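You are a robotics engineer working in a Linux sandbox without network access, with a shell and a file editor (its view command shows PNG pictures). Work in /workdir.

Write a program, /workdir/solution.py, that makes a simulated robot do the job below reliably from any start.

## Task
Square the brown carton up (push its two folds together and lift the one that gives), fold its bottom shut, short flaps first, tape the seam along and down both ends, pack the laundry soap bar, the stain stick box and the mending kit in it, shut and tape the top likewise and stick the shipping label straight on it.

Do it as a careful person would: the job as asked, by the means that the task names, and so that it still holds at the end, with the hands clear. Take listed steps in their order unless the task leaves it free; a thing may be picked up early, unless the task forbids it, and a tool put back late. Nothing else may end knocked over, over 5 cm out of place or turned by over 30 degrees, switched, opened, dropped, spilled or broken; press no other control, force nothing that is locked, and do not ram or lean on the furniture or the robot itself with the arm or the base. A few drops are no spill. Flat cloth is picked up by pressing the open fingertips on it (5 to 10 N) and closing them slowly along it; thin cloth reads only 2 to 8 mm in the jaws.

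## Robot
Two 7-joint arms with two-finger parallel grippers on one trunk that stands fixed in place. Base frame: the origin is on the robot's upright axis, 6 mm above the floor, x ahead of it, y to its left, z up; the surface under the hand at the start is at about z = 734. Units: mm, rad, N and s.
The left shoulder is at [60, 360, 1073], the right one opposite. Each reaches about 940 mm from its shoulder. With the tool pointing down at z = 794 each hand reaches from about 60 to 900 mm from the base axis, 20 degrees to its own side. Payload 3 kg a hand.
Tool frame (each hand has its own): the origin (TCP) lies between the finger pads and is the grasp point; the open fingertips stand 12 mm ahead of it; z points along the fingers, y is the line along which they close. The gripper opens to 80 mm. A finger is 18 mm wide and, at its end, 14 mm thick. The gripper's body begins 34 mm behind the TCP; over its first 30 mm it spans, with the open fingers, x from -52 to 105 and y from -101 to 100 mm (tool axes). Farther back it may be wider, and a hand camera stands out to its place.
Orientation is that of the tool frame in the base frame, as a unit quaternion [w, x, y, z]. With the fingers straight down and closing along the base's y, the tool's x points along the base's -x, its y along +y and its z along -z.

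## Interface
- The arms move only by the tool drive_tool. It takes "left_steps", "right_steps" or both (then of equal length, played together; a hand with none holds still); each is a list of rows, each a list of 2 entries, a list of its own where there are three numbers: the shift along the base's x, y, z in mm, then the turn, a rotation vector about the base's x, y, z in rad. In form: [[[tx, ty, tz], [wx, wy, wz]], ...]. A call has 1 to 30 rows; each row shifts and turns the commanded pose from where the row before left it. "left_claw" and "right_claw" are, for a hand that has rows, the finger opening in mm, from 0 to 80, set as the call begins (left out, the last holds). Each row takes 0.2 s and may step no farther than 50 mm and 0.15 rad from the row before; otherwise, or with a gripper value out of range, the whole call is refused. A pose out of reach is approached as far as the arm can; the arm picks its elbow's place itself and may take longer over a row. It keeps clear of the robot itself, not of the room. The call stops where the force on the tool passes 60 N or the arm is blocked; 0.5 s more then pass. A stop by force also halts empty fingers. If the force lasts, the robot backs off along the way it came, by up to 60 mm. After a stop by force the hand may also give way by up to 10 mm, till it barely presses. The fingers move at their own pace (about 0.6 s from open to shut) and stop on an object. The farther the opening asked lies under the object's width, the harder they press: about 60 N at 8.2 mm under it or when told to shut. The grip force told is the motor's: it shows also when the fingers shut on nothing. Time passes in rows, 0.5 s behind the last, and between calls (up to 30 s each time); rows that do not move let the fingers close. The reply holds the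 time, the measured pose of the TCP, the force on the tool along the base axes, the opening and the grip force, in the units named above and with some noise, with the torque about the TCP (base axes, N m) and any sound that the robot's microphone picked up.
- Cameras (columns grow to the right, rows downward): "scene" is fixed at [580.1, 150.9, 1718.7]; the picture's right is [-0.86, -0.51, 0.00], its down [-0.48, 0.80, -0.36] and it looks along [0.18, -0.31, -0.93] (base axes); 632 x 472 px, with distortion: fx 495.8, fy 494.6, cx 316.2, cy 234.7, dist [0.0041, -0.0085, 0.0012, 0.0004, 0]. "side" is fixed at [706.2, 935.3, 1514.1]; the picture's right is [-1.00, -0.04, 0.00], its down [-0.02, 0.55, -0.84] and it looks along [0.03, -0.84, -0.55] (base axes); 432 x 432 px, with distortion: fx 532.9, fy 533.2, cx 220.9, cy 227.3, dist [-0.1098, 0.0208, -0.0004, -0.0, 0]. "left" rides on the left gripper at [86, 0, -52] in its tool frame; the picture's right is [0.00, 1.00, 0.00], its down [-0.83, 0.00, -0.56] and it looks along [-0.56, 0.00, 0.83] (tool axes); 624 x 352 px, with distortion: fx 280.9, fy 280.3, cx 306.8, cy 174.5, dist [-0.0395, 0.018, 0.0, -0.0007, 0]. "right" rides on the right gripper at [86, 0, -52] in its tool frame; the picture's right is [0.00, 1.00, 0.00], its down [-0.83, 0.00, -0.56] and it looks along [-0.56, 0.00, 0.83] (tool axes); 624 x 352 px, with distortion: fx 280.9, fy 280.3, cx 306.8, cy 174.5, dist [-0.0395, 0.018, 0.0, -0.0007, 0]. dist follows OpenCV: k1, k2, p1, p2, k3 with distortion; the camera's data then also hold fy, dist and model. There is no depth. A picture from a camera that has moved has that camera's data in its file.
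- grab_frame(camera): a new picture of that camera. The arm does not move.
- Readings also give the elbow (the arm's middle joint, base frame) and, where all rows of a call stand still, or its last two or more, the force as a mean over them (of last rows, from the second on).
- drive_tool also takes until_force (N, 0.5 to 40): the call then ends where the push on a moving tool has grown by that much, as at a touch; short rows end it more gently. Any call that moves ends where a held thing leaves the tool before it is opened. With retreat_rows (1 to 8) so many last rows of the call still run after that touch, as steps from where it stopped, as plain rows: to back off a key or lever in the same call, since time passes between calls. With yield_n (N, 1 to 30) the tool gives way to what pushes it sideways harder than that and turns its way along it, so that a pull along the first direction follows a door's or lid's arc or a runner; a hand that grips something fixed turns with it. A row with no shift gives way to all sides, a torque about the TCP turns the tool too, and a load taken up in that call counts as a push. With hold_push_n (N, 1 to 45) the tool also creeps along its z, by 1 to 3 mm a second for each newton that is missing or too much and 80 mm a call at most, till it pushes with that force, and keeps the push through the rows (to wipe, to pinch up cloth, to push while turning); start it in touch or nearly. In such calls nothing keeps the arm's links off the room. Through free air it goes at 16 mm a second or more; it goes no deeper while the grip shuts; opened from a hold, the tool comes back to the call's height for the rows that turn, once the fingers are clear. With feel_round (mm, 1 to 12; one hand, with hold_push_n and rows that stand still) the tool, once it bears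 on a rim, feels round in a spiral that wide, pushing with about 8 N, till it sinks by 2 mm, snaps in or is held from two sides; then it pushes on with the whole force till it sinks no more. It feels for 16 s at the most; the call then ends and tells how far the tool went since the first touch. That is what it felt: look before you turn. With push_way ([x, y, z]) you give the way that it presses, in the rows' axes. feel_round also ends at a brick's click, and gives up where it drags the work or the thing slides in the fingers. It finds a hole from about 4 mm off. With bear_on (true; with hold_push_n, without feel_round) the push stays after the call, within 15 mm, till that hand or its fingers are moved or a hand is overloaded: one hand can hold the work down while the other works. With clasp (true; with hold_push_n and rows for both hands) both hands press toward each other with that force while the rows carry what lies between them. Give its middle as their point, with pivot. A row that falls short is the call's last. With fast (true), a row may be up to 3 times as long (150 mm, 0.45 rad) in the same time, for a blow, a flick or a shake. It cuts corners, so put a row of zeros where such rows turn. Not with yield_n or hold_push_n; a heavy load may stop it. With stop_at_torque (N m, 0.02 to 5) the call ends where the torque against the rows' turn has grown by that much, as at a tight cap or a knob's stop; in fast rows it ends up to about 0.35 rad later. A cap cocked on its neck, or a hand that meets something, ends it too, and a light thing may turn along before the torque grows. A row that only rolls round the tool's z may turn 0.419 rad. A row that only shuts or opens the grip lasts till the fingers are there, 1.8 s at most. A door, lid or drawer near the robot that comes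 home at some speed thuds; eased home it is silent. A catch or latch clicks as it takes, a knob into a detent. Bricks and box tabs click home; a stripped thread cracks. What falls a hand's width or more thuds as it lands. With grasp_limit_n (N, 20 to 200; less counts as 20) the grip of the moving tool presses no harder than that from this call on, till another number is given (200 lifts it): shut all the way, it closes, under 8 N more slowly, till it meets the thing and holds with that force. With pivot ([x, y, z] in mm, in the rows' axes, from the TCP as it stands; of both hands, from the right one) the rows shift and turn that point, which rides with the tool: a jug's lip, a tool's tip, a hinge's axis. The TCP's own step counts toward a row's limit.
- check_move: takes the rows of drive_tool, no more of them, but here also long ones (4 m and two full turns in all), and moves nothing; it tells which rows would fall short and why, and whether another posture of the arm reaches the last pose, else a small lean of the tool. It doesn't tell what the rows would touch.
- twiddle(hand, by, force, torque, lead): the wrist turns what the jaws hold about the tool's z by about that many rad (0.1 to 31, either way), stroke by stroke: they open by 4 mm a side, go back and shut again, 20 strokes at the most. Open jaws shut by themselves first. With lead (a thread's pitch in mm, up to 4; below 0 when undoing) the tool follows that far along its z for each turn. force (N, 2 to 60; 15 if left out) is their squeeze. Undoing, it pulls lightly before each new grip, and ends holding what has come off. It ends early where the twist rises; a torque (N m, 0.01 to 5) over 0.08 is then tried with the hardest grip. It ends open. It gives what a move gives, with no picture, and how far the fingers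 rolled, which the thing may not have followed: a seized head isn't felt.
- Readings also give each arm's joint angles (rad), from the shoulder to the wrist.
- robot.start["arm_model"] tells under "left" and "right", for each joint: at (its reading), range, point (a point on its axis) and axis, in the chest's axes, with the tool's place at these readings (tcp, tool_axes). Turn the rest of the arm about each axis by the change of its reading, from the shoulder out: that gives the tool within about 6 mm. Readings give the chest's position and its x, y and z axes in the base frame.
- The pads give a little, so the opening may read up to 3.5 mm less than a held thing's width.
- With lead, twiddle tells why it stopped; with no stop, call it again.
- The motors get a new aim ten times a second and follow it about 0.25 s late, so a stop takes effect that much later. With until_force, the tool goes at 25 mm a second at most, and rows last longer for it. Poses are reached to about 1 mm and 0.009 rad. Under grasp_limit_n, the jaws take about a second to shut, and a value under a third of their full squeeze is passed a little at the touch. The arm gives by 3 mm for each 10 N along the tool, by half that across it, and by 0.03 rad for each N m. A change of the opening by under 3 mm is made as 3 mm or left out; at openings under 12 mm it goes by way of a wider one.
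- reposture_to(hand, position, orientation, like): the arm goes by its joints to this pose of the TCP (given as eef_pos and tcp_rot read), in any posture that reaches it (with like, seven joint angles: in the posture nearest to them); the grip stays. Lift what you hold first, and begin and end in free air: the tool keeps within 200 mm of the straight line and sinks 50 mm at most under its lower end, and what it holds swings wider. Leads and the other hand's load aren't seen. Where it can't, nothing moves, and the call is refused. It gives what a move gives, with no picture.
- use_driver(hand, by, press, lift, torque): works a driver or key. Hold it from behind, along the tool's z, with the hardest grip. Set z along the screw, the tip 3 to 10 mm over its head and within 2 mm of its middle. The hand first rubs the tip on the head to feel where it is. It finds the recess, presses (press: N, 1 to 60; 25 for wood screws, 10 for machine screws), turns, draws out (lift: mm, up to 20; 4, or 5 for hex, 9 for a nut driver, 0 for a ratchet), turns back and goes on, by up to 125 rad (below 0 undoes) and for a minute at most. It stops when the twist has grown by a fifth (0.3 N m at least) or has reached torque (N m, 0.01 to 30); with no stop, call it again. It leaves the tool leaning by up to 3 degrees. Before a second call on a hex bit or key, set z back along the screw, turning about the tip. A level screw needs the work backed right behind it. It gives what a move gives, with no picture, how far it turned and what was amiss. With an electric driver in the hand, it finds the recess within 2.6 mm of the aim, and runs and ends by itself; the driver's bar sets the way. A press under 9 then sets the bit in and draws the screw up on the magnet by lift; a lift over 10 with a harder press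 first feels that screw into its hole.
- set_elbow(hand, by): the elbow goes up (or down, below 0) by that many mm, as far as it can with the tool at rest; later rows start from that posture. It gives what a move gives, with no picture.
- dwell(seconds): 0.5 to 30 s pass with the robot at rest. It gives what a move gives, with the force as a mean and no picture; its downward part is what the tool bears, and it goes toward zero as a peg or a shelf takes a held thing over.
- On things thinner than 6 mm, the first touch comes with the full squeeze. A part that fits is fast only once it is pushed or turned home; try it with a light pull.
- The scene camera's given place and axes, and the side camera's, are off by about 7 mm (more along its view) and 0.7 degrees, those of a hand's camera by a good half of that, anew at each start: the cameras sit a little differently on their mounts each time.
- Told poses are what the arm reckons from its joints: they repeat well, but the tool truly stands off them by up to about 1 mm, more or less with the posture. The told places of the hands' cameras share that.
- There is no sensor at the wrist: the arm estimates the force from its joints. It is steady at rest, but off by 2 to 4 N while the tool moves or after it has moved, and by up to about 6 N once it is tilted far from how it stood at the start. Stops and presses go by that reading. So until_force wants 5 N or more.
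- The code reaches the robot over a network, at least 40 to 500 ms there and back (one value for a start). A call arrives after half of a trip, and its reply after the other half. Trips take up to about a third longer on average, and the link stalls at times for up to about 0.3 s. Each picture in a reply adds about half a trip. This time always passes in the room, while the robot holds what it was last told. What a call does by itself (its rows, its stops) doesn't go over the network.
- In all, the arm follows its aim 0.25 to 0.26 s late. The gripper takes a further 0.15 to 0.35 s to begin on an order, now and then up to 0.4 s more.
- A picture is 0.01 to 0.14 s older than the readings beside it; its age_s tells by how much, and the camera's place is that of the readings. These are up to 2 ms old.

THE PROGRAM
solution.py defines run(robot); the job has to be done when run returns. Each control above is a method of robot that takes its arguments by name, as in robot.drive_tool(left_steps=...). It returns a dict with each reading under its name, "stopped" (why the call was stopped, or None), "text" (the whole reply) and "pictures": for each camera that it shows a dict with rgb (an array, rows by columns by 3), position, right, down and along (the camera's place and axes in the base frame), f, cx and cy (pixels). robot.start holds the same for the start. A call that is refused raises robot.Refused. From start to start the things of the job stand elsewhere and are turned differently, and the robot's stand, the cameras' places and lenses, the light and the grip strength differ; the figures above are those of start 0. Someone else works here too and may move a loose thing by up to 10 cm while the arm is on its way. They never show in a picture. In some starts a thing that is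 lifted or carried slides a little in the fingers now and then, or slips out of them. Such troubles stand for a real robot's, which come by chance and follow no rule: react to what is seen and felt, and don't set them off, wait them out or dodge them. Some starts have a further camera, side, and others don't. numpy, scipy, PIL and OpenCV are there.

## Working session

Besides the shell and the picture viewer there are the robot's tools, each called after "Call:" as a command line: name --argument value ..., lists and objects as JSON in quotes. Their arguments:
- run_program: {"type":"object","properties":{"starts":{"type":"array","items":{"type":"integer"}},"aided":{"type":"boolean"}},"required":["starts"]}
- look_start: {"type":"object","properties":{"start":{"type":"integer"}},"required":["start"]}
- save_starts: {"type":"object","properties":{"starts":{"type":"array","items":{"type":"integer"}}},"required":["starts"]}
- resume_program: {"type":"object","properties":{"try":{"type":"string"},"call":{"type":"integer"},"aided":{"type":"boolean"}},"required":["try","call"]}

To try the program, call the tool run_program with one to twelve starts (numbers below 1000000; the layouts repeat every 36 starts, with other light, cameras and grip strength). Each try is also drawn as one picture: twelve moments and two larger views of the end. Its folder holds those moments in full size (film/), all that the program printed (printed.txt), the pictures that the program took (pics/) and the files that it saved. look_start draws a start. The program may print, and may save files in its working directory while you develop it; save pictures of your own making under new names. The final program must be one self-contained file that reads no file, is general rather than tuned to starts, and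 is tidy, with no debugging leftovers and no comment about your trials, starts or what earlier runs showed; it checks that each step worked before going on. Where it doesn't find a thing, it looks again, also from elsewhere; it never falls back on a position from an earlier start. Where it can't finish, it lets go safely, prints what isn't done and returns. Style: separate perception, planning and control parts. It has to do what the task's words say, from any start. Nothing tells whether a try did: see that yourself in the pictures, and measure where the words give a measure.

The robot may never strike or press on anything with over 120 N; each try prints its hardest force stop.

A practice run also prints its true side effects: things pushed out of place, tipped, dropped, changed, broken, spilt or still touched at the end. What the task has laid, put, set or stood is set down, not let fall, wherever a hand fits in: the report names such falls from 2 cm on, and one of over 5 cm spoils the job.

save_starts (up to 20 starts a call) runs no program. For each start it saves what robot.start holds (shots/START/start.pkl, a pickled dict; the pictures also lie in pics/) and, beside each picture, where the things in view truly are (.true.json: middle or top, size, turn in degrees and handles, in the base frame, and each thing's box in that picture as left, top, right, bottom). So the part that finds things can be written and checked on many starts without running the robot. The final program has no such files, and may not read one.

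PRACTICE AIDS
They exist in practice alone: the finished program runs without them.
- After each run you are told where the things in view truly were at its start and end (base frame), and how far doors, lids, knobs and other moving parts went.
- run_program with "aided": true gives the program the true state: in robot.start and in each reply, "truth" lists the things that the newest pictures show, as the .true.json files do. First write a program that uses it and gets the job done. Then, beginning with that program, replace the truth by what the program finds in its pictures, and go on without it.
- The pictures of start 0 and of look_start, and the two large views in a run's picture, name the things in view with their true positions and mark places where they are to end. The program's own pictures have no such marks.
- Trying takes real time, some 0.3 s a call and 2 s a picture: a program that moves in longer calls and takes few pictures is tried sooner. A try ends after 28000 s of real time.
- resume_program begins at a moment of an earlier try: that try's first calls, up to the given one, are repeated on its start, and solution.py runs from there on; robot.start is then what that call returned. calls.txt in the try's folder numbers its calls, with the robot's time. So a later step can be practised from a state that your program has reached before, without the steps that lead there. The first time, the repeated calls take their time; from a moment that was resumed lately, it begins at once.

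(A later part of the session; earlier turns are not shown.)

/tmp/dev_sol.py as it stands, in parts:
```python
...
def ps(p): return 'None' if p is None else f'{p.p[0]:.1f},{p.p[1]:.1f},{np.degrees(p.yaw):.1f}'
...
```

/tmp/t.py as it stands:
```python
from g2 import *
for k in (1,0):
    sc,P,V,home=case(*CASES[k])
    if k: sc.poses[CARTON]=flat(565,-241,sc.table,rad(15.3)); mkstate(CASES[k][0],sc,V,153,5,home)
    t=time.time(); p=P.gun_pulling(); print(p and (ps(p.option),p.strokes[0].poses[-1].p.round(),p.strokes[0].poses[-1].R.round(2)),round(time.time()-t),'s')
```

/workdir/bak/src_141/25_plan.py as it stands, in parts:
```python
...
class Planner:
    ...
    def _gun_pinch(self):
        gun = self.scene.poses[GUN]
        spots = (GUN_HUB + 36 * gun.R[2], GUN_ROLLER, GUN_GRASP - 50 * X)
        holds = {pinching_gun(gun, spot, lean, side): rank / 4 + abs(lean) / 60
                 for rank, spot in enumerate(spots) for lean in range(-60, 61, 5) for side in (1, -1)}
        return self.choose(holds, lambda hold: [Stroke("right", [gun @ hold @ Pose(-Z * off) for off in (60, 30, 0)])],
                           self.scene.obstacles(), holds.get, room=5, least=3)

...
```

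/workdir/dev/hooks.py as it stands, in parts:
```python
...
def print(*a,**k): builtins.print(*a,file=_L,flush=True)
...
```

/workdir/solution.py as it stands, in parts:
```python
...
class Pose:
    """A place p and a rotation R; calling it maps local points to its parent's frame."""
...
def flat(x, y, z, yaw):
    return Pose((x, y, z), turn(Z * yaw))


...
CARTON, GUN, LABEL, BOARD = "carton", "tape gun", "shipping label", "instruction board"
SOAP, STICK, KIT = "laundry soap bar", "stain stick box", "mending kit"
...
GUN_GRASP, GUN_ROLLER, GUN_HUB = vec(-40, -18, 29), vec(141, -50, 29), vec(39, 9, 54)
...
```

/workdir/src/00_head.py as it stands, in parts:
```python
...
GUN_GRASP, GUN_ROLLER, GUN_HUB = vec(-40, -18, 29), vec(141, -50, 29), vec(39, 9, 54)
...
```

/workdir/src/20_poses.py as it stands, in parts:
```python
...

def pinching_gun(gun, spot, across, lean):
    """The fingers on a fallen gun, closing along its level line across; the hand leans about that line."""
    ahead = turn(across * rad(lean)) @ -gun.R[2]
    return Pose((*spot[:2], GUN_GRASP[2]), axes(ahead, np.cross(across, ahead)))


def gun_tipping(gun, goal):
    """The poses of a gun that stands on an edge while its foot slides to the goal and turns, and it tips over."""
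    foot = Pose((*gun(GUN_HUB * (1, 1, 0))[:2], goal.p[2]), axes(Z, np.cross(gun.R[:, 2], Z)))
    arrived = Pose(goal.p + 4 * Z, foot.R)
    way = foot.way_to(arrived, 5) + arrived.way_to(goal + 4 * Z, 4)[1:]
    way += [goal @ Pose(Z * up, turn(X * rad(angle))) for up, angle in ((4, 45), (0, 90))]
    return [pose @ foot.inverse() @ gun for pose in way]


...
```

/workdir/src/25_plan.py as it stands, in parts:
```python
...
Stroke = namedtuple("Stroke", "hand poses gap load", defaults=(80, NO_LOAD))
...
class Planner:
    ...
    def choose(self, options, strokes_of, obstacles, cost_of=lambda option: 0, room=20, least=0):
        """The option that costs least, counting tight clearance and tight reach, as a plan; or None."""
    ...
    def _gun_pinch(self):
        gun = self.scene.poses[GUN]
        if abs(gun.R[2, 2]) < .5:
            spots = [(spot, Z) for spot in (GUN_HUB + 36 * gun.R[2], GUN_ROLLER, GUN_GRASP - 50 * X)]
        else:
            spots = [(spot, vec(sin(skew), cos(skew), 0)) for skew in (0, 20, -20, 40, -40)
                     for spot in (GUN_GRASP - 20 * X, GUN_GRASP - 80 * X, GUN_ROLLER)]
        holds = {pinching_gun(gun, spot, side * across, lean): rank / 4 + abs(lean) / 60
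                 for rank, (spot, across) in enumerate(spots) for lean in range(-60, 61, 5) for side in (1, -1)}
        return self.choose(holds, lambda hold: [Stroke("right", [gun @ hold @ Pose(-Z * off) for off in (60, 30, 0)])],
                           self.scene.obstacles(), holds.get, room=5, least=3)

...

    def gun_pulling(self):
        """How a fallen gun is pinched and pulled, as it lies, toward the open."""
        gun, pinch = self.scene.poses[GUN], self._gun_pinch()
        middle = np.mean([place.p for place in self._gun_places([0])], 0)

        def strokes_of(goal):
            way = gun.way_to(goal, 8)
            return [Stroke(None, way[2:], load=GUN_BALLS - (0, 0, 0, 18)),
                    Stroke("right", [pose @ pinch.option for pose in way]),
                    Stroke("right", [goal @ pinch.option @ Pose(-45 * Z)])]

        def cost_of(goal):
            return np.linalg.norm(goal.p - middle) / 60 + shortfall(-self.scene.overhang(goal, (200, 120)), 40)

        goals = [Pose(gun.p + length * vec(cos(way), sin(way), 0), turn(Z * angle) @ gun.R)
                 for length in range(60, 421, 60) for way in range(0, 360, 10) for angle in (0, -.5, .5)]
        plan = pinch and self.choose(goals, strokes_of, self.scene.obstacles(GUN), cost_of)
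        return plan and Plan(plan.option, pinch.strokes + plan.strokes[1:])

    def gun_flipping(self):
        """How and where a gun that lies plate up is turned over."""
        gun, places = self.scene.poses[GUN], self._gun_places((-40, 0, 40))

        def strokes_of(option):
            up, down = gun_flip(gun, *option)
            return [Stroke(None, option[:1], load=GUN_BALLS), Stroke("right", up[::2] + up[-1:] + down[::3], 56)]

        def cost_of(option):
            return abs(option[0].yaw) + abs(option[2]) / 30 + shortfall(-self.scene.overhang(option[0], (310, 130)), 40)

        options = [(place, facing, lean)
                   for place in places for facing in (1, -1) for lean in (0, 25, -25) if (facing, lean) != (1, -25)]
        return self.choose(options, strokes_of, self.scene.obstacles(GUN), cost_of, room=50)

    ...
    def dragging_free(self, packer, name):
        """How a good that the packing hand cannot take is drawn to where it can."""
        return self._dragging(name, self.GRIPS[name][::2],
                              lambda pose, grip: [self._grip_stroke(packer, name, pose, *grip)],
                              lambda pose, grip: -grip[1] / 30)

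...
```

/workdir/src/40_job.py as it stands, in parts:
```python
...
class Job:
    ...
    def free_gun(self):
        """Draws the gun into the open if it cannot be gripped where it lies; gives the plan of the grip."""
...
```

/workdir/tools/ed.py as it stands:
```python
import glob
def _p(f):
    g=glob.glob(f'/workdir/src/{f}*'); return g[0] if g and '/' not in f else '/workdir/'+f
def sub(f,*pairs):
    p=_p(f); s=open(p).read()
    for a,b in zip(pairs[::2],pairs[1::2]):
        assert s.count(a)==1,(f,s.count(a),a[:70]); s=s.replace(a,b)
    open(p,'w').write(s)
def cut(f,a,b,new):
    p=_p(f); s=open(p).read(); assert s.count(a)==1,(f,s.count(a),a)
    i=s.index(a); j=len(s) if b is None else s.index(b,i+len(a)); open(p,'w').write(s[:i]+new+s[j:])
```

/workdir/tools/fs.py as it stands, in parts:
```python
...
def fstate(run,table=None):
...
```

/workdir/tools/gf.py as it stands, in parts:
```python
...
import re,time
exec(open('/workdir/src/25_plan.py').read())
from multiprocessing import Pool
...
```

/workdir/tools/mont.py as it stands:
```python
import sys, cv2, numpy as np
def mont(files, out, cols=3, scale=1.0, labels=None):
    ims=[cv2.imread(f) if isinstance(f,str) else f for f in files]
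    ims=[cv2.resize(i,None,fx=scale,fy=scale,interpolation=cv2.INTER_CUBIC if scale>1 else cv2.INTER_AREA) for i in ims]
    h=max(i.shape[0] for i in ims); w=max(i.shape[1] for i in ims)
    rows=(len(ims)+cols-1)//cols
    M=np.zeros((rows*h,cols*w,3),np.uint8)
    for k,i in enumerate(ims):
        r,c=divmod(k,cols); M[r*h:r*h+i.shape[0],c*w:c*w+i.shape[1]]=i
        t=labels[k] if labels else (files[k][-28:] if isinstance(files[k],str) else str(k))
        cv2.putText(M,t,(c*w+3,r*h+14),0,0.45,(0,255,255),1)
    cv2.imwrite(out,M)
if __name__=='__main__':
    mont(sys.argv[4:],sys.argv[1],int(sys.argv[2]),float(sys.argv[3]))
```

```bash
cd /workdir && sed -n 62,67p src/25_plan.py; grep -n "def choose" -A32 src/25_plan.py; cat > /tmp/e.py <<'E'
from ed import *
sub('25_plan',"for spot in (GUN_GRASP - 20 * X, GUN_GRASP - 80 * X, GUN_ROLLER)]","for spot in (GUN_GRASP - 20 * X, GUN_GRASP - 80 * X, GUN_ROLLER + 8 * Y)]")
E
./py /tmp/e.py; WHY=1 timeout 300 ./py /tmp/t.py 2>&1 | cut -c1-200 | tail -20
```

```text
        self.shapes = {name: [(size * (-.5, -.5, 0), size * (.5, .5, 1))] for name, size in GOODS.items()}
        self.shapes[CARTON] = [((-HALF_TUBE, RIGHT_FOLD, 0), (HALF_TUBE, LEFT_FOLD, 14))]
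        self.shapes[GUN] = [((-153, -30, 0), (0, -6, 47)), (GUN_HUB * (1, 1, 0), GUN_HUB, 54),
                            ((50, -63, 0), (154, -18, 58))]
        self.shapes[LABEL] = [((-33, -60, 0), (85, 60, FEEDER_HEIGHT)), ((-65, -40, 70), (0, 40, 77))]

243:    def choose(self, options, strokes_of, obstacles, cost_of=lambda option: 0, room=20, least=0):
244-        """The option that costs least, counting tight clearance and tight reach, as a plan; or None."""
245-        options = list(options)
246-        costs = np.array([cost_of(option) for option in options], float)
247-        plans = {k: strokes_of(options[k]) for k in np.flatnonzero(np.isfinite(costs))}
248-
249-        def charge(batch, cost_of_strokes):
250-            for number in range(len(plans[batch[0]])):
251-                batch = [k for k in batch if np.isfinite(costs[k])]
252-                if batch:
253-                    costs[batch] += cost_of_strokes([plans[k][number] for k in batch])
254-
255-        def hand_cost(strokes):
256-            ways = stacked([stroke.poses for stroke in strokes])
257-            return shortfall(self._hand_room(strokes[0], *ways, obstacles).min(1) - least, room)
258-
259-        if plans:
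260-            charge(list(plans), hand_cost)
261-        order, done, best = np.argsort(costs), 0, np.inf
262-        while done < len(order) and costs[order[done]] < best - .3:
263-            charge(order[done:done + 150], lambda strokes: self._arm_cost(strokes, obstacles))
264-            done += 150
265-            best = costs[order[:done]].min()
266-        if not np.isfinite(best):
267-            return None
268-        winner = order[np.argmin(costs[order[:done]])]
269-        return Plan(options[winner], plans[winner])
270-
271-    def _body_room(self, stroke, postures, obstacles):
272-        """The clearance of the hand, its load and the arm in each of the postures."""
273-        arm = self.arms[stroke.hand]
274-        places, rotations, _, _ = arm.forward(postures)
275-        low = np.r_[[(0, 0, 0, FINGERTIP)], stroke.load]
('627,-508,-119', array([ 671., -350.,  763.]), array([[ 0.08,  0.99,  0.14],
       [ 0.49, -0.16,  0.85],
       [ 0.87,  0.  , -0.5 ]])) 1 s
   WHY _gun_pinch 750 of 750
      right room -41@2 slack -1.00 pose0 j4 q=[-0.15  1.63  0.5   0.22  0.28  1.57 -1.93] wrist 66@2
None 1 s
```

```bash
cd /workdir && cat > dev/x9.py <<'E'

_tp=Job.tape
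def _t(self,*a,**k):
    self.free_gun(); _tp(self,*a,**k)
Job.tape=_t
E
grep -n "def tape" -A45 src/40_job.py | head -90; ./build from=142_start2131:5 last=5 extra=dev/x9.py; sed -n 148,156p runs/142_start2131/calls.txt | cut -c1-160
```

```text
358:    def tape(self, height):
359-        place = self.scene.poses[GUN]
360-        for _ in range(8):
361-            self.hold_flaps_shut(height)
362-            try:
363-                hold = self.grip_gun()
364-                with contextlib.suppress(Failure), self.arms.carrying():
365-                    self.run_tape(height, hold)
366-                laid = self.put_gun(place if height == OPEN_HEIGHT else self.gun_home, hold)
367-            finally:
368-                self.arms.shift(["left"], 90 * Z, step=15)
369-                self.scene.set_carton(self.carton, (2 * HALF_LONG, 2 * HALF_WIDE, height + 60))
370-            if not laid:
371-                self.eyes.seek(GUN)
372-                self.free_gun()
373-            if self.eyes.taped(height):
374-                return
375-        raise Failure("the tape does not cover the seam and both ends")
376-
377-    def return_gun(self):
378-        for _ in range(7):
379-            if rows_between(self.scene.poses[GUN], self.gun_home, 20, .2) < 1:
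380-                return
381-            self.move_gun(self.gun_home)
382-        raise Failure("the tape gun is not back in its place")
383-
384-    def hold_flaps_shut(self, height):
385-        arms, top = self.arms, self.carton + Z * height
386-        arms.travel(Stroke("left", [top @ straddling(0), top @ steadying("left", 0)]), above=95)
387-        arms.swing_elbow("left")
388-        arms.go("left", top @ straddling(10), step=10)
389-        arms.go("left", top @ straddling(-12), step=4, rest=2)
390-        self.scene.set_carton(self.carton, (2 * HALF_LONG, 2 * HALF_WIDE, height))
391-
392-    def run_tape(self, height, hold):
393-        """Rolls the gun up the far end, along the seam and down the near end, feeling for each face, and cuts.
394-
395-        Pressing on an end turns the handle between weak fingers, so the hand twists ahead till the tape is heard to
396-        take or the roller is felt to bear.
397-        """
398-        arms, top, gap = self.arms, self.carton + Z * height, self.arms.gap("right")
399-
400-        def roll(stations, lift=0., twist=0., step=4):
401-            way = [top @ (gun_at(*station) + lift * Z) @ twisted(hold, twist) for station in stations]
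402-            arms.go("right", *way, step=step, twist=.05, rest=2)
403-            return arms.force("right") @ top.R
resume 142_start2131 call 153
148 408.0 s drive_tool
149 409.1 s drive_tool
150 409.2 s grab_frame
151 413.8 s drive_tool
152 414.9 s drive_tool
153 415.0 s grab_frame
154 432.7 s drive_tool
155 434.6 s drive_tool
```

Call:
resume_program --try "142_start2131" --call 153

```text
start 2131: the program ran to its end; ended at 566 s after 71 calls; force stops 1, the hardest at 60 N; side effects: parcel right is still touched; picture: runs/148_start2131/film.png
truly, at the start (base frame, mm): brown carton middle [540.0, -235.0, 735.0], turned -87.0 degrees; laundry soap bar middle [470.0, -1.0, 751.0], turned 158.0 degrees; brown carton inside top [495.0, -238.0, 822.0], turned -87.0 degrees; stain stick box middle [527.0, 78.0, 752.0], turned 177.0 degrees; mending kit middle [616.0, -24.0, 748.0], turned -24.0 degrees; shipping label middle [791.0, -1.0, 809.0], turned -83.0 degrees; brown carton front bottom flap middle [446.0, -240.0, 735.0], turned to 0.0 degrees (shut 90.0, open 0.0); brown carton left bottom flap middle [448.0, -205.0, 742.0], turned to 0.0 degrees (shut 90.0, open 0.0); brown carton back bottom flap middle [454.0, -410.0, 745.0], turned to 0.0 degrees (shut 90.0, open 0.0); brown carton left wall middle [538.0, -200.0, 742.0], turned to 2.0 degrees (shut 90.0, open 0.0); brown carton back wall middle [548.0, -405.0, 745.0], turned to 178.0 degrees (shut 90.0, open 0.0); brown carton left top flap middle [628.0, -196.0, 742.0], turned to 0.0 degrees (shut 90.0, open 0.0); brown carton front top flap middle [634.0, -231.0, 735.0], turned to 0.0 degrees (shut 90.0, open 0.0); brown carton back top flap middle [642.0, -400.0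, 745.0], turned to 0.0 degrees (shut 90.0, open 0.0); label feeder middle [817.0, 2.0, 771.0], turned -83.0 degrees; blue tape gun middle [607.0, -587.0, 763.0], turned 6.0 degrees
truly, at the end (base frame, mm): brown carton middle [271.0, -38.0, 799.0], turned -177.0 degrees; laundry soap bar middle [470.0, -1.0, 751.0], turned 158.0 degrees; brown carton inside top [244.0, -123.0, 837.0], turned -177.0 degrees; stain stick box middle [527.0, 78.0, 752.0], turned 177.0 degrees; mending kit middle [616.0, -24.0, 748.0], turned -24.0 degrees; shipping label middle [791.0, -1.0, 809.0], turned -83.0 degrees; brown carton left wall middle [364.0, -120.0, 878.0], turned to 87.7 degrees (shut 90.0, open 0.0); brown carton left bottom flap middle [301.0, -119.0, 886.0], turned to 90.5 degrees (shut 90.0, open 0.0); brown carton left top flap middle [421.0, -122.0, 809.0], turned to 1.3 degrees (shut 90.0, open 0.0); brown carton front bottom flap middle [223.0, -70.0, 859.0], turned to 52.9 degrees (shut 90.0, open 0.0); brown carton back bottom flap middle [219.0, -175.0, 860.0], turned to 52.8 degrees (shut 90.0, open 0.0); brown carton back wall middle [269.0, -212.0, 802.0], turned to 92.3 degrees (shut 90.0, open 0.0); blue tape gun middle [460.0, -494.0, 763.0], turned -46.0 degrees; brown carton front top flap middle [331.0, -40.0, 727.0], turned to -0.0 degrees (shut 90.0, open 0.0); brown carton right bottom flap middle [180.0, -128.0, 786.0], turned to 90.1 degrees (shut 90.0, open 0.0); brown carton back top flap middle [329.0, -213.0, 730.0], turned to 0.9 degrees (shut 90.0, open 0.0)
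truly, parts that move: brown carton front bottom flap turns from 90 (shut) to 0 (open) degrees: 0 at the start, 0 to 90.3 on the way, 52.9 at the end; brown carton left bottom flap turns from 90 (shut) to 0 (open) degrees: 0 at the start, 0 to 152.1 on the way, 90.5 at the end; brown carton back bottom flap turns from 90 (shut) to 0 (open) degrees: 0 at the start, -0.5 to 90.3 on the way, 52.8 at the end; brown carton left wall turns from 90 (shut) to 0 (open) degrees: 2 at the start, 2 to 135 on the way, 87.7 at the end; brown carton back wall turns from 90 (shut) to 0 (open) degrees: 178 at the start, 45 to 178 on the way, 92.3 at the end; brown carton left top flap turns from 90 (shut) to 0 (open) degrees: 0 at the start, 0 to 1.3 on the way, 1.3 at the end; brown carton front top flap turns from 90 (shut) to 0 (open) degrees: 0 at the start, -1 to 0.3 on the way, -0 at the end; brown carton back top flap turns from 90 (shut) to 0 (open) degrees: 0 at the start, -0.7 to 1.6 on the way, 0.9 at the end
FAILED step 5 call 224: Failure the carton does not stand as it should sim 566s real 223s
```

```bash
cd /workdir && grep -a . runs/148_start2131/log.txt | sed 's/ q[-0-9.,]*//g' | cut -c1-220 | head -130
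```

```text
=== STEP 5 tape the bottom call 153 real 0s cpu 1s
     dragging_gun -> None 11s
[154] 430s _cross<travel  |r 663,-400,1043 F-0,1,-1 g79.6
[155] 434s travel<pull_gun  |r 664,-401,793 F-0,1,-2 g79.6
[156] 437s pull_gun<shift_gun  |r 671,-350,763 F1,-0,-1 g79.6
[157] 439s jaws<pull_gun  |r 671,-351,764 F1,-1,-1 g41.4/51.3
[158] 445s pull_gun<shift_gun  |r 549,-560,765 F-0,1,4 g18.1/50.7 stopped in row 27 (right hand): the held thing left the tool; the commanded pose is now the measured one
[159] 447s pull_gun<shift_gun  |r 523,-608,765 F2,6,8 g17.2/51.1
[160] 449s jaws<pull_gun  |r 522,-610,762 F0,1,-1 g79.6
[161] 451s pull_gun<shift_gun  |r 515,-648,785 F2,1,-3 g79.6
[162] 455s _cross<travel  |r 586,-508,1032 F-0,-0,-2 g79.6
[163] 456s travel<look  |r 586,-508,1032 F1,-0,-2 g79.6
[164] snap<look PIC right  
     find_fallen tape gun -> 458.0,-491.0,-44.4 
[165] 460s _cross<travel  |r 412,-588,1031 F1,-1,-0 g79.6
[166] 461s travel<look  |r 411,-588,1031 F-0,-1,-0 g79.6
[167] 462s travel<look  |r 410,-589,1032 F0,-0,-1 g79.6
[168] snap<look PIC right  
[169] 466s _cross<travel  |r 410,-399,1032 F-1,-2,-0 g79.6
[170] 467s travel<look  |r 410,-399,1032 F-0,-2,0 g79.6
[171] snap<look PIC right  
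     find_fallen tape gun -> 458.1,-490.6,-45.0 3s
[172] 475s _cross<travel  |l 482,-264,1030 F2,0,-1 g80.0 |r 380,-600,1065 F-1,-0,-0 g79.6
[173] 476s travel<hold_flaps_shut  |l 481,-263,1030 F1,0,-1 g80.0 |r 381,-600,1065 F-2,-0,-0 g79.6
[174] 478s _reposture<swing_elbow repost |l 480,-264,1030 F3,-0,0 g80.0
[175] 479s _reposture<swing_elbow repost |l 480,-265,1030 F1,-1,-1 g80.0
[176] 481s hold_flaps_shut<tape  |l 480,-264,945 F2,0,0 g80.0
[177] 483s hold_flaps_shut<tape  |l 481,-263,922 F1,1,-1 g80.0
[178] 488s _cross<travel  |l 380,460,1063 F2,0,1 g80.0 |r 420,-476,854 F-1,-1,-0 g55.6
[179] 494s _reposture<_cross repost |l 380,460,1064 F-0,-0,1 g80.0
[180] 495s travel<grip_gun  |l 380,460,1064 F-0,-0,1 g80.0 |r 419,-476,854 F0,-1,-1 g55.6
[181] 496s travel<grip_gun  |l 380,460,1064 F-0,0,1 g80.0 |r 417,-475,854 F0,-0,-1 g55.6
[182] snap<grip_gun PIC right  
     track tape gun -> 457.4,-488.2,-45.0 
[183] 500s grip_gun<tape  |r 417,-472,768 F-0,-1,0 g55.6
[184] 501s grip_gun<tape  |r 417,-472,763 F-1,-1,0 g55.6
[185] 502s jaws<grip_gun  |r 416,-472,763 F-1,-2,1 g22.1/51.3
[186] 504s run_tape<tape  |r 417,-472,852 F1,-1,-6 g22.1/50.8
[187] 505s _reposture<swing_elbow repost |r 417,-473,853 F1,-0,-6 g22.1/51.8
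[188] 511s _cross<travel  |r 728,-415,1059 F-2,2,-6 g22.1/51.2
[189] 512s _reposture<_cross repost |r 728,-414,1059 F-1,0,-8 g22.1/50.7
[190] 513s travel<run_tape  |r 728,-414,1059 F-1,0,-8 g22.1/50.5
[191] 514s _reposture<swing_elbow repost |r 728,-414,1059 F-1,2,-7 g22.1/50.6
[192] 518s roll<run_tape  |r 741,-193,1067 F1,1,-6 g22.1/51.0
[193] 520s roll<roll_on_end  |r 727,-196,1068 F2,1,-6 g22.1/51.0
[194] 521s roll<roll_on_end  |r 727,-196,1067 F2,1,-7 g22.1/51.0
[195] 522s roll<roll_on_end  |r 727,-196,1067 F2,-0,-6 g22.1/51.0
[196] 523s roll<roll_on_end  |r 727,-196,1067 F0,0,-6 g22.1/51.0
[197] 525s roll<roll_on_end  |r 727,-196,1068 F0,1,-6 g22.1/50.8
[198] 526s roll<roll_on_end  |r 727,-196,1067 F1,1,-6 g22.1/51.0
[199] 527s roll<roll_on_end  |r 727,-196,1067 F1,0,-6 g22.1/50.9
[200] 528s roll<roll_on_end  |r 728,-196,1067 F0,0,-7 g22.1/51.0
[201] 529s roll<roll_on_end  |r 728,-196,1067 F-0,1,-6 g22.1/50.9
[202] 530s roll<roll_on_end  |r 727,-196,1067 F0,2,-6 g22.1/51.0
[203] 532s roll<roll_on_end  |r 727,-196,1067 F-0,2,-7 g22.1/51.0
[204] 533s roll<roll_on_end  |r 728,-196,1067 F-0,2,-5 g22.1/50.8
[205] 534s roll<roll_on_end  |r 727,-196,1067 F0,1,-7 g22.1/51.0
[206] 536s roll<roll_on_end  |r 727,-196,1067 F-0,1,-6 g22.1/51.2
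[207] 537s roll<roll_on_end  |r 727,-196,1067 F0,0,-6 g22.1/51.3
[208] 538s roll<roll_on_end  |r 728,-196,1067 F0,0,-6 g22.1/50.6
[209] 540s roll<roll_on_end  |r 727,-196,1067 F-0,2,-6 g22.1/51.2
  !! Failure the tape does not take
[210] 545s _cross<travel  |r 417,-475,1088 F0,0,-5 g22.1/50.8
[211] 549s travel<set_down  |r 417,-476,813 F-1,0,-4 g22.1/51.4
[212] 550s set_down<put_gun  |r 417,-476,778 F-1,-1,-4 g22.1/50.9
[213] 552s set_down<put_gun  |r 417,-475,763 F0,-0,-2 g22.1/51.1
[214] 554s jaws<set_down  |r 417,-476,762 F-1,-1,-0 g56.1
[215] 555s set_down<put_gun  |r 417,-475,852 F-0,-2,-1 g56.1
[216] 557s tape<_t  |l 380,459,1154 F2,1,-1 g80.0
[217] 562s _cross<travel  |l 438,-92,1139 F1,1,1 g80.0 |r 439,-391,1139 F0,-1,-1 g80.0
[218] 563s travel<look  |l 438,-91,1138 F3,-1,-0 g80.0 |r 440,-391,1138 F0,0,-1 g80.0
[219] snap<look PIC left  
[220] snap<look PIC right  
     fit_standing -> None 
[221] 564s _cross<travel  |l 438,-91,1138 F3,-1,-0 g80.0 |r 440,-391,1138 F0,-0,-1 g80.0
[222] 566s travel<look  |l 438,-91,1138 F3,-1,-0 g80.0 |r 440,-391,1138 F0,-0,-1 g80.0
[223] snap<look PIC left  
[224] snap<look PIC right  
     fit_standing -> None 
  !! Failure the carton does not stand as it should
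FAILED step 5 call 224: Failure the carton does not stand as it should
  File "solution.py", line 2913, in _t
    self.free_gun(); _tp(self,*a,**k)
                     ~~~^^^^^^^^^^^^^
  File "solution.py", line 2616, in tape
    if self.eyes.taped(height):
       ~~~~~~~~~~~~~~~^^^^^^^^
  File "solution.py", line 2238, in taped
    views = self.measure_standing(height)[1]
            ~~~~~~~~~~~~~~~~~~~~~^^^^^^^^
  File "solution.py", line 2227, in measure_standing
    raise Failure("the carton does not stand as it should")
<run_path>.Failure: the carton does not stand as it should
AIM {'left': (array([ 439.38,  -91.29, 1138.47]), array([ 0.37,  0.01,  0.51,  1.92, -0.01,  1.07,  0.  ])), 'right': (array([ 439.38, -390.71, 1138.47]), array([ 0.29, -0.65, -0.35,  2.5 , -0.12,  1.19, -0.83]))}
```

View /workdir/runs/148_start2131/film.png

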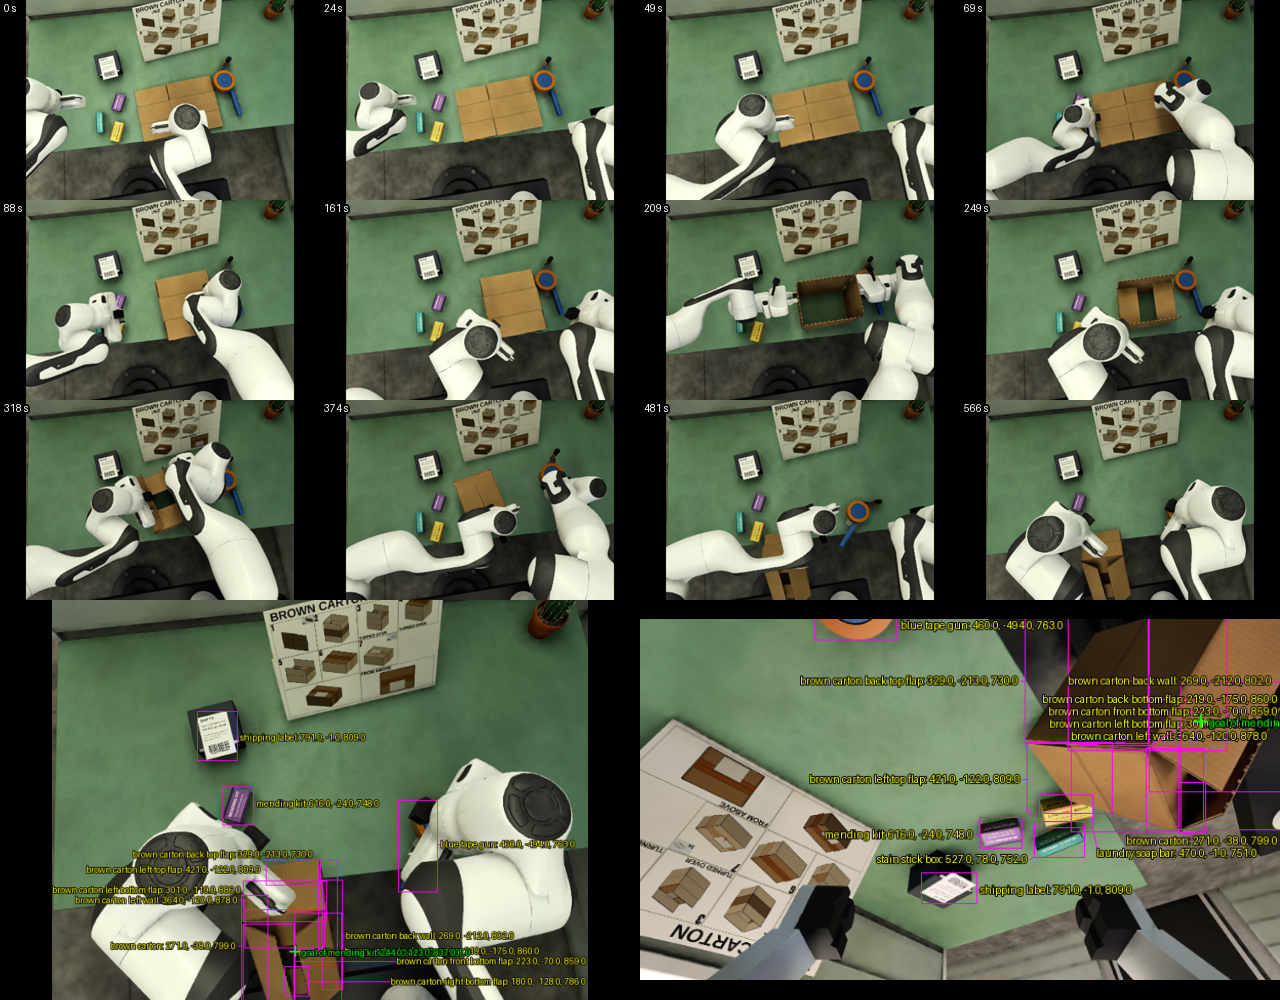

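```bash
cd /workdir && ls runs/148_start2131/pics | grep png | head -20; ls runs/148_start2131/film; cd runs/148_start2131; f=$(ls pics/*scene*.png | head -3); r=$(ls pics/*right*.png | head -3); cd ../..; ./py tools/mont.py /tmp/m.png 3 0.7 $(for x in $f $r; do echo runs/148_start2131/$x; done)
```

```text
184_right.png
197_right.png
201_right.png
204_right.png
216_right.png
255_left.png
256_right.png
259_left.png
260_right.png
00_0s.png
01_24s.png
02_49s.png
03_69s.png
04_88s.png
05_161s.png
06_209s.png
07_249s.png
08_318s.png
09_374s.png
10_481s.png
11_566s.pngls: cannot access 'pics/*scene*.png': No such file or directory
```

View /tmp/m.png

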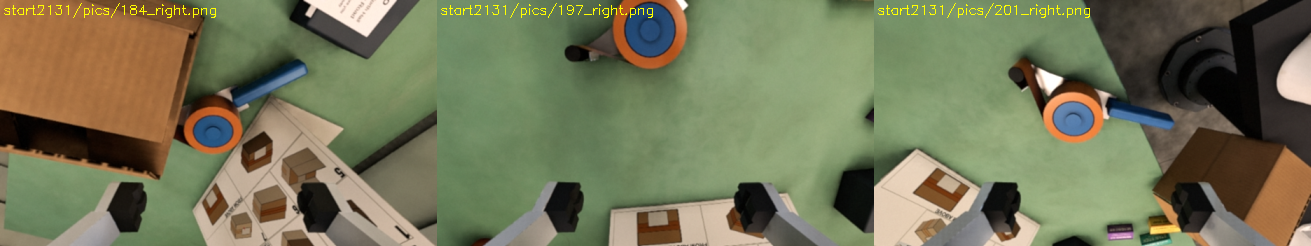

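```bash
cd /workdir && cp -r src bak/src_148_pull && cp bak/src_141/40_job.py src/40_job.py && cat > /tmp/e.py <<'E'
from ed import *
import re
s=open('/workdir/src/25_plan.py').read()
a=s.index("    def gun_pulling(self):"); b=s.index("    def gun_flipping(self):")
s=s[:a]+s[b:]
a=s.index("        if abs(gun.R[2, 2]) < .5:\n            spots"); b=s.index("        return self.choose(holds, lambda hold: [Stroke(\"right\", [gun @ hold @ Pose(-Z * off)")
s=s[:a]+'''        spots = (GUN_HUB + 36 * gun.R[2], GUN_ROLLER, GUN_GRASP - 50 * X)
        holds = {pinching_gun(gun, spot, lean, side): rank / 4 + abs(lean) / 60
                 for rank, spot in enumerate(spots) for lean in range(-60, 61, 5) for side in (1, -1)}
'''+s[b:]
open('/workdir/src/25_plan.py','w').write(s)
s=open('/workdir/src/20_poses.py').read(); o=open('/workdir/bak/src_141/20_poses.py').read()
cut=lambda t:(t.index("def pinching_gun"),t.index("def gun_tipping"))
(a,b),(c,d)=cut(s),cut(o)
open('/workdir/src/20_poses.py','w').write(s[:a]+o[c:d]+s[b:])
E
./py /tmp/e.py; diff -r bak/src_141 src | grep -c '^[<>]'; diff -r bak/src_141 src | grep -n "gun" ; awk 'length>120' src/*.py; ./build final; python3 -m pyflakes solution.py 2>&1 | head; cp -r src bak/src_149
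cat > /tmp/t.py <<'E'
from fs import *
import time
sc,P,V=fstate('142_start2126')
print({n[:5]:ps(p) for n,p in sc.poses.items()})
sc.poses[CARTON]=flat(646,-278,sc.table,sc.poses[CARTON].yaw)
t=time.time(); p=P.dragging_free('right',KIT); print(p and (ps(p.option[0]),p.strokes[0].hand,p.strokes[0].poses[0].p.round()),round(time.time()-t))
E
timeout 250 ./py /tmp/t.py 2>&1 | tail -5; grep -n "def dragging_free" -A12 src/25_plan.py
```

```text
54
python3.13: No module named pyflakes
{'carto': '602,-133,5', 'instr': '885,-88,-2', 'tape ': '748,-486,4', 'shipp': '729,148,-10', 'stain': '440,117,106', 'laund': '578,73,174', 'mendi': '610,188,13'}
('552,204,13', 'left', array([610., 188., 771.])) 3
673:    def dragging_free(self, packer, name):
674-        """How a good that the packing hand cannot take is drawn to where it can."""
675-        return self._dragging(name, self.GRIPS[name][::2],
676-                              lambda pose, grip: [self._grip_stroke(packer, name, pose, *grip)],
677-                              lambda pose, grip: -grip[1] / 30)
678-
679-    def dragging_gun(self):
680-        """How a fallen gun is drawn to where all of its handle can be taken or, if it stands on an edge, its head.
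681-
682-        Over a gun that lies plate up, the hand must also reach high enough to let it hang.
683-        """
684-        def strokes_there(gun, _):
685-            span = (25, -120) if abs(gun.R[2, 2]) > .5 else (80, 180)
```

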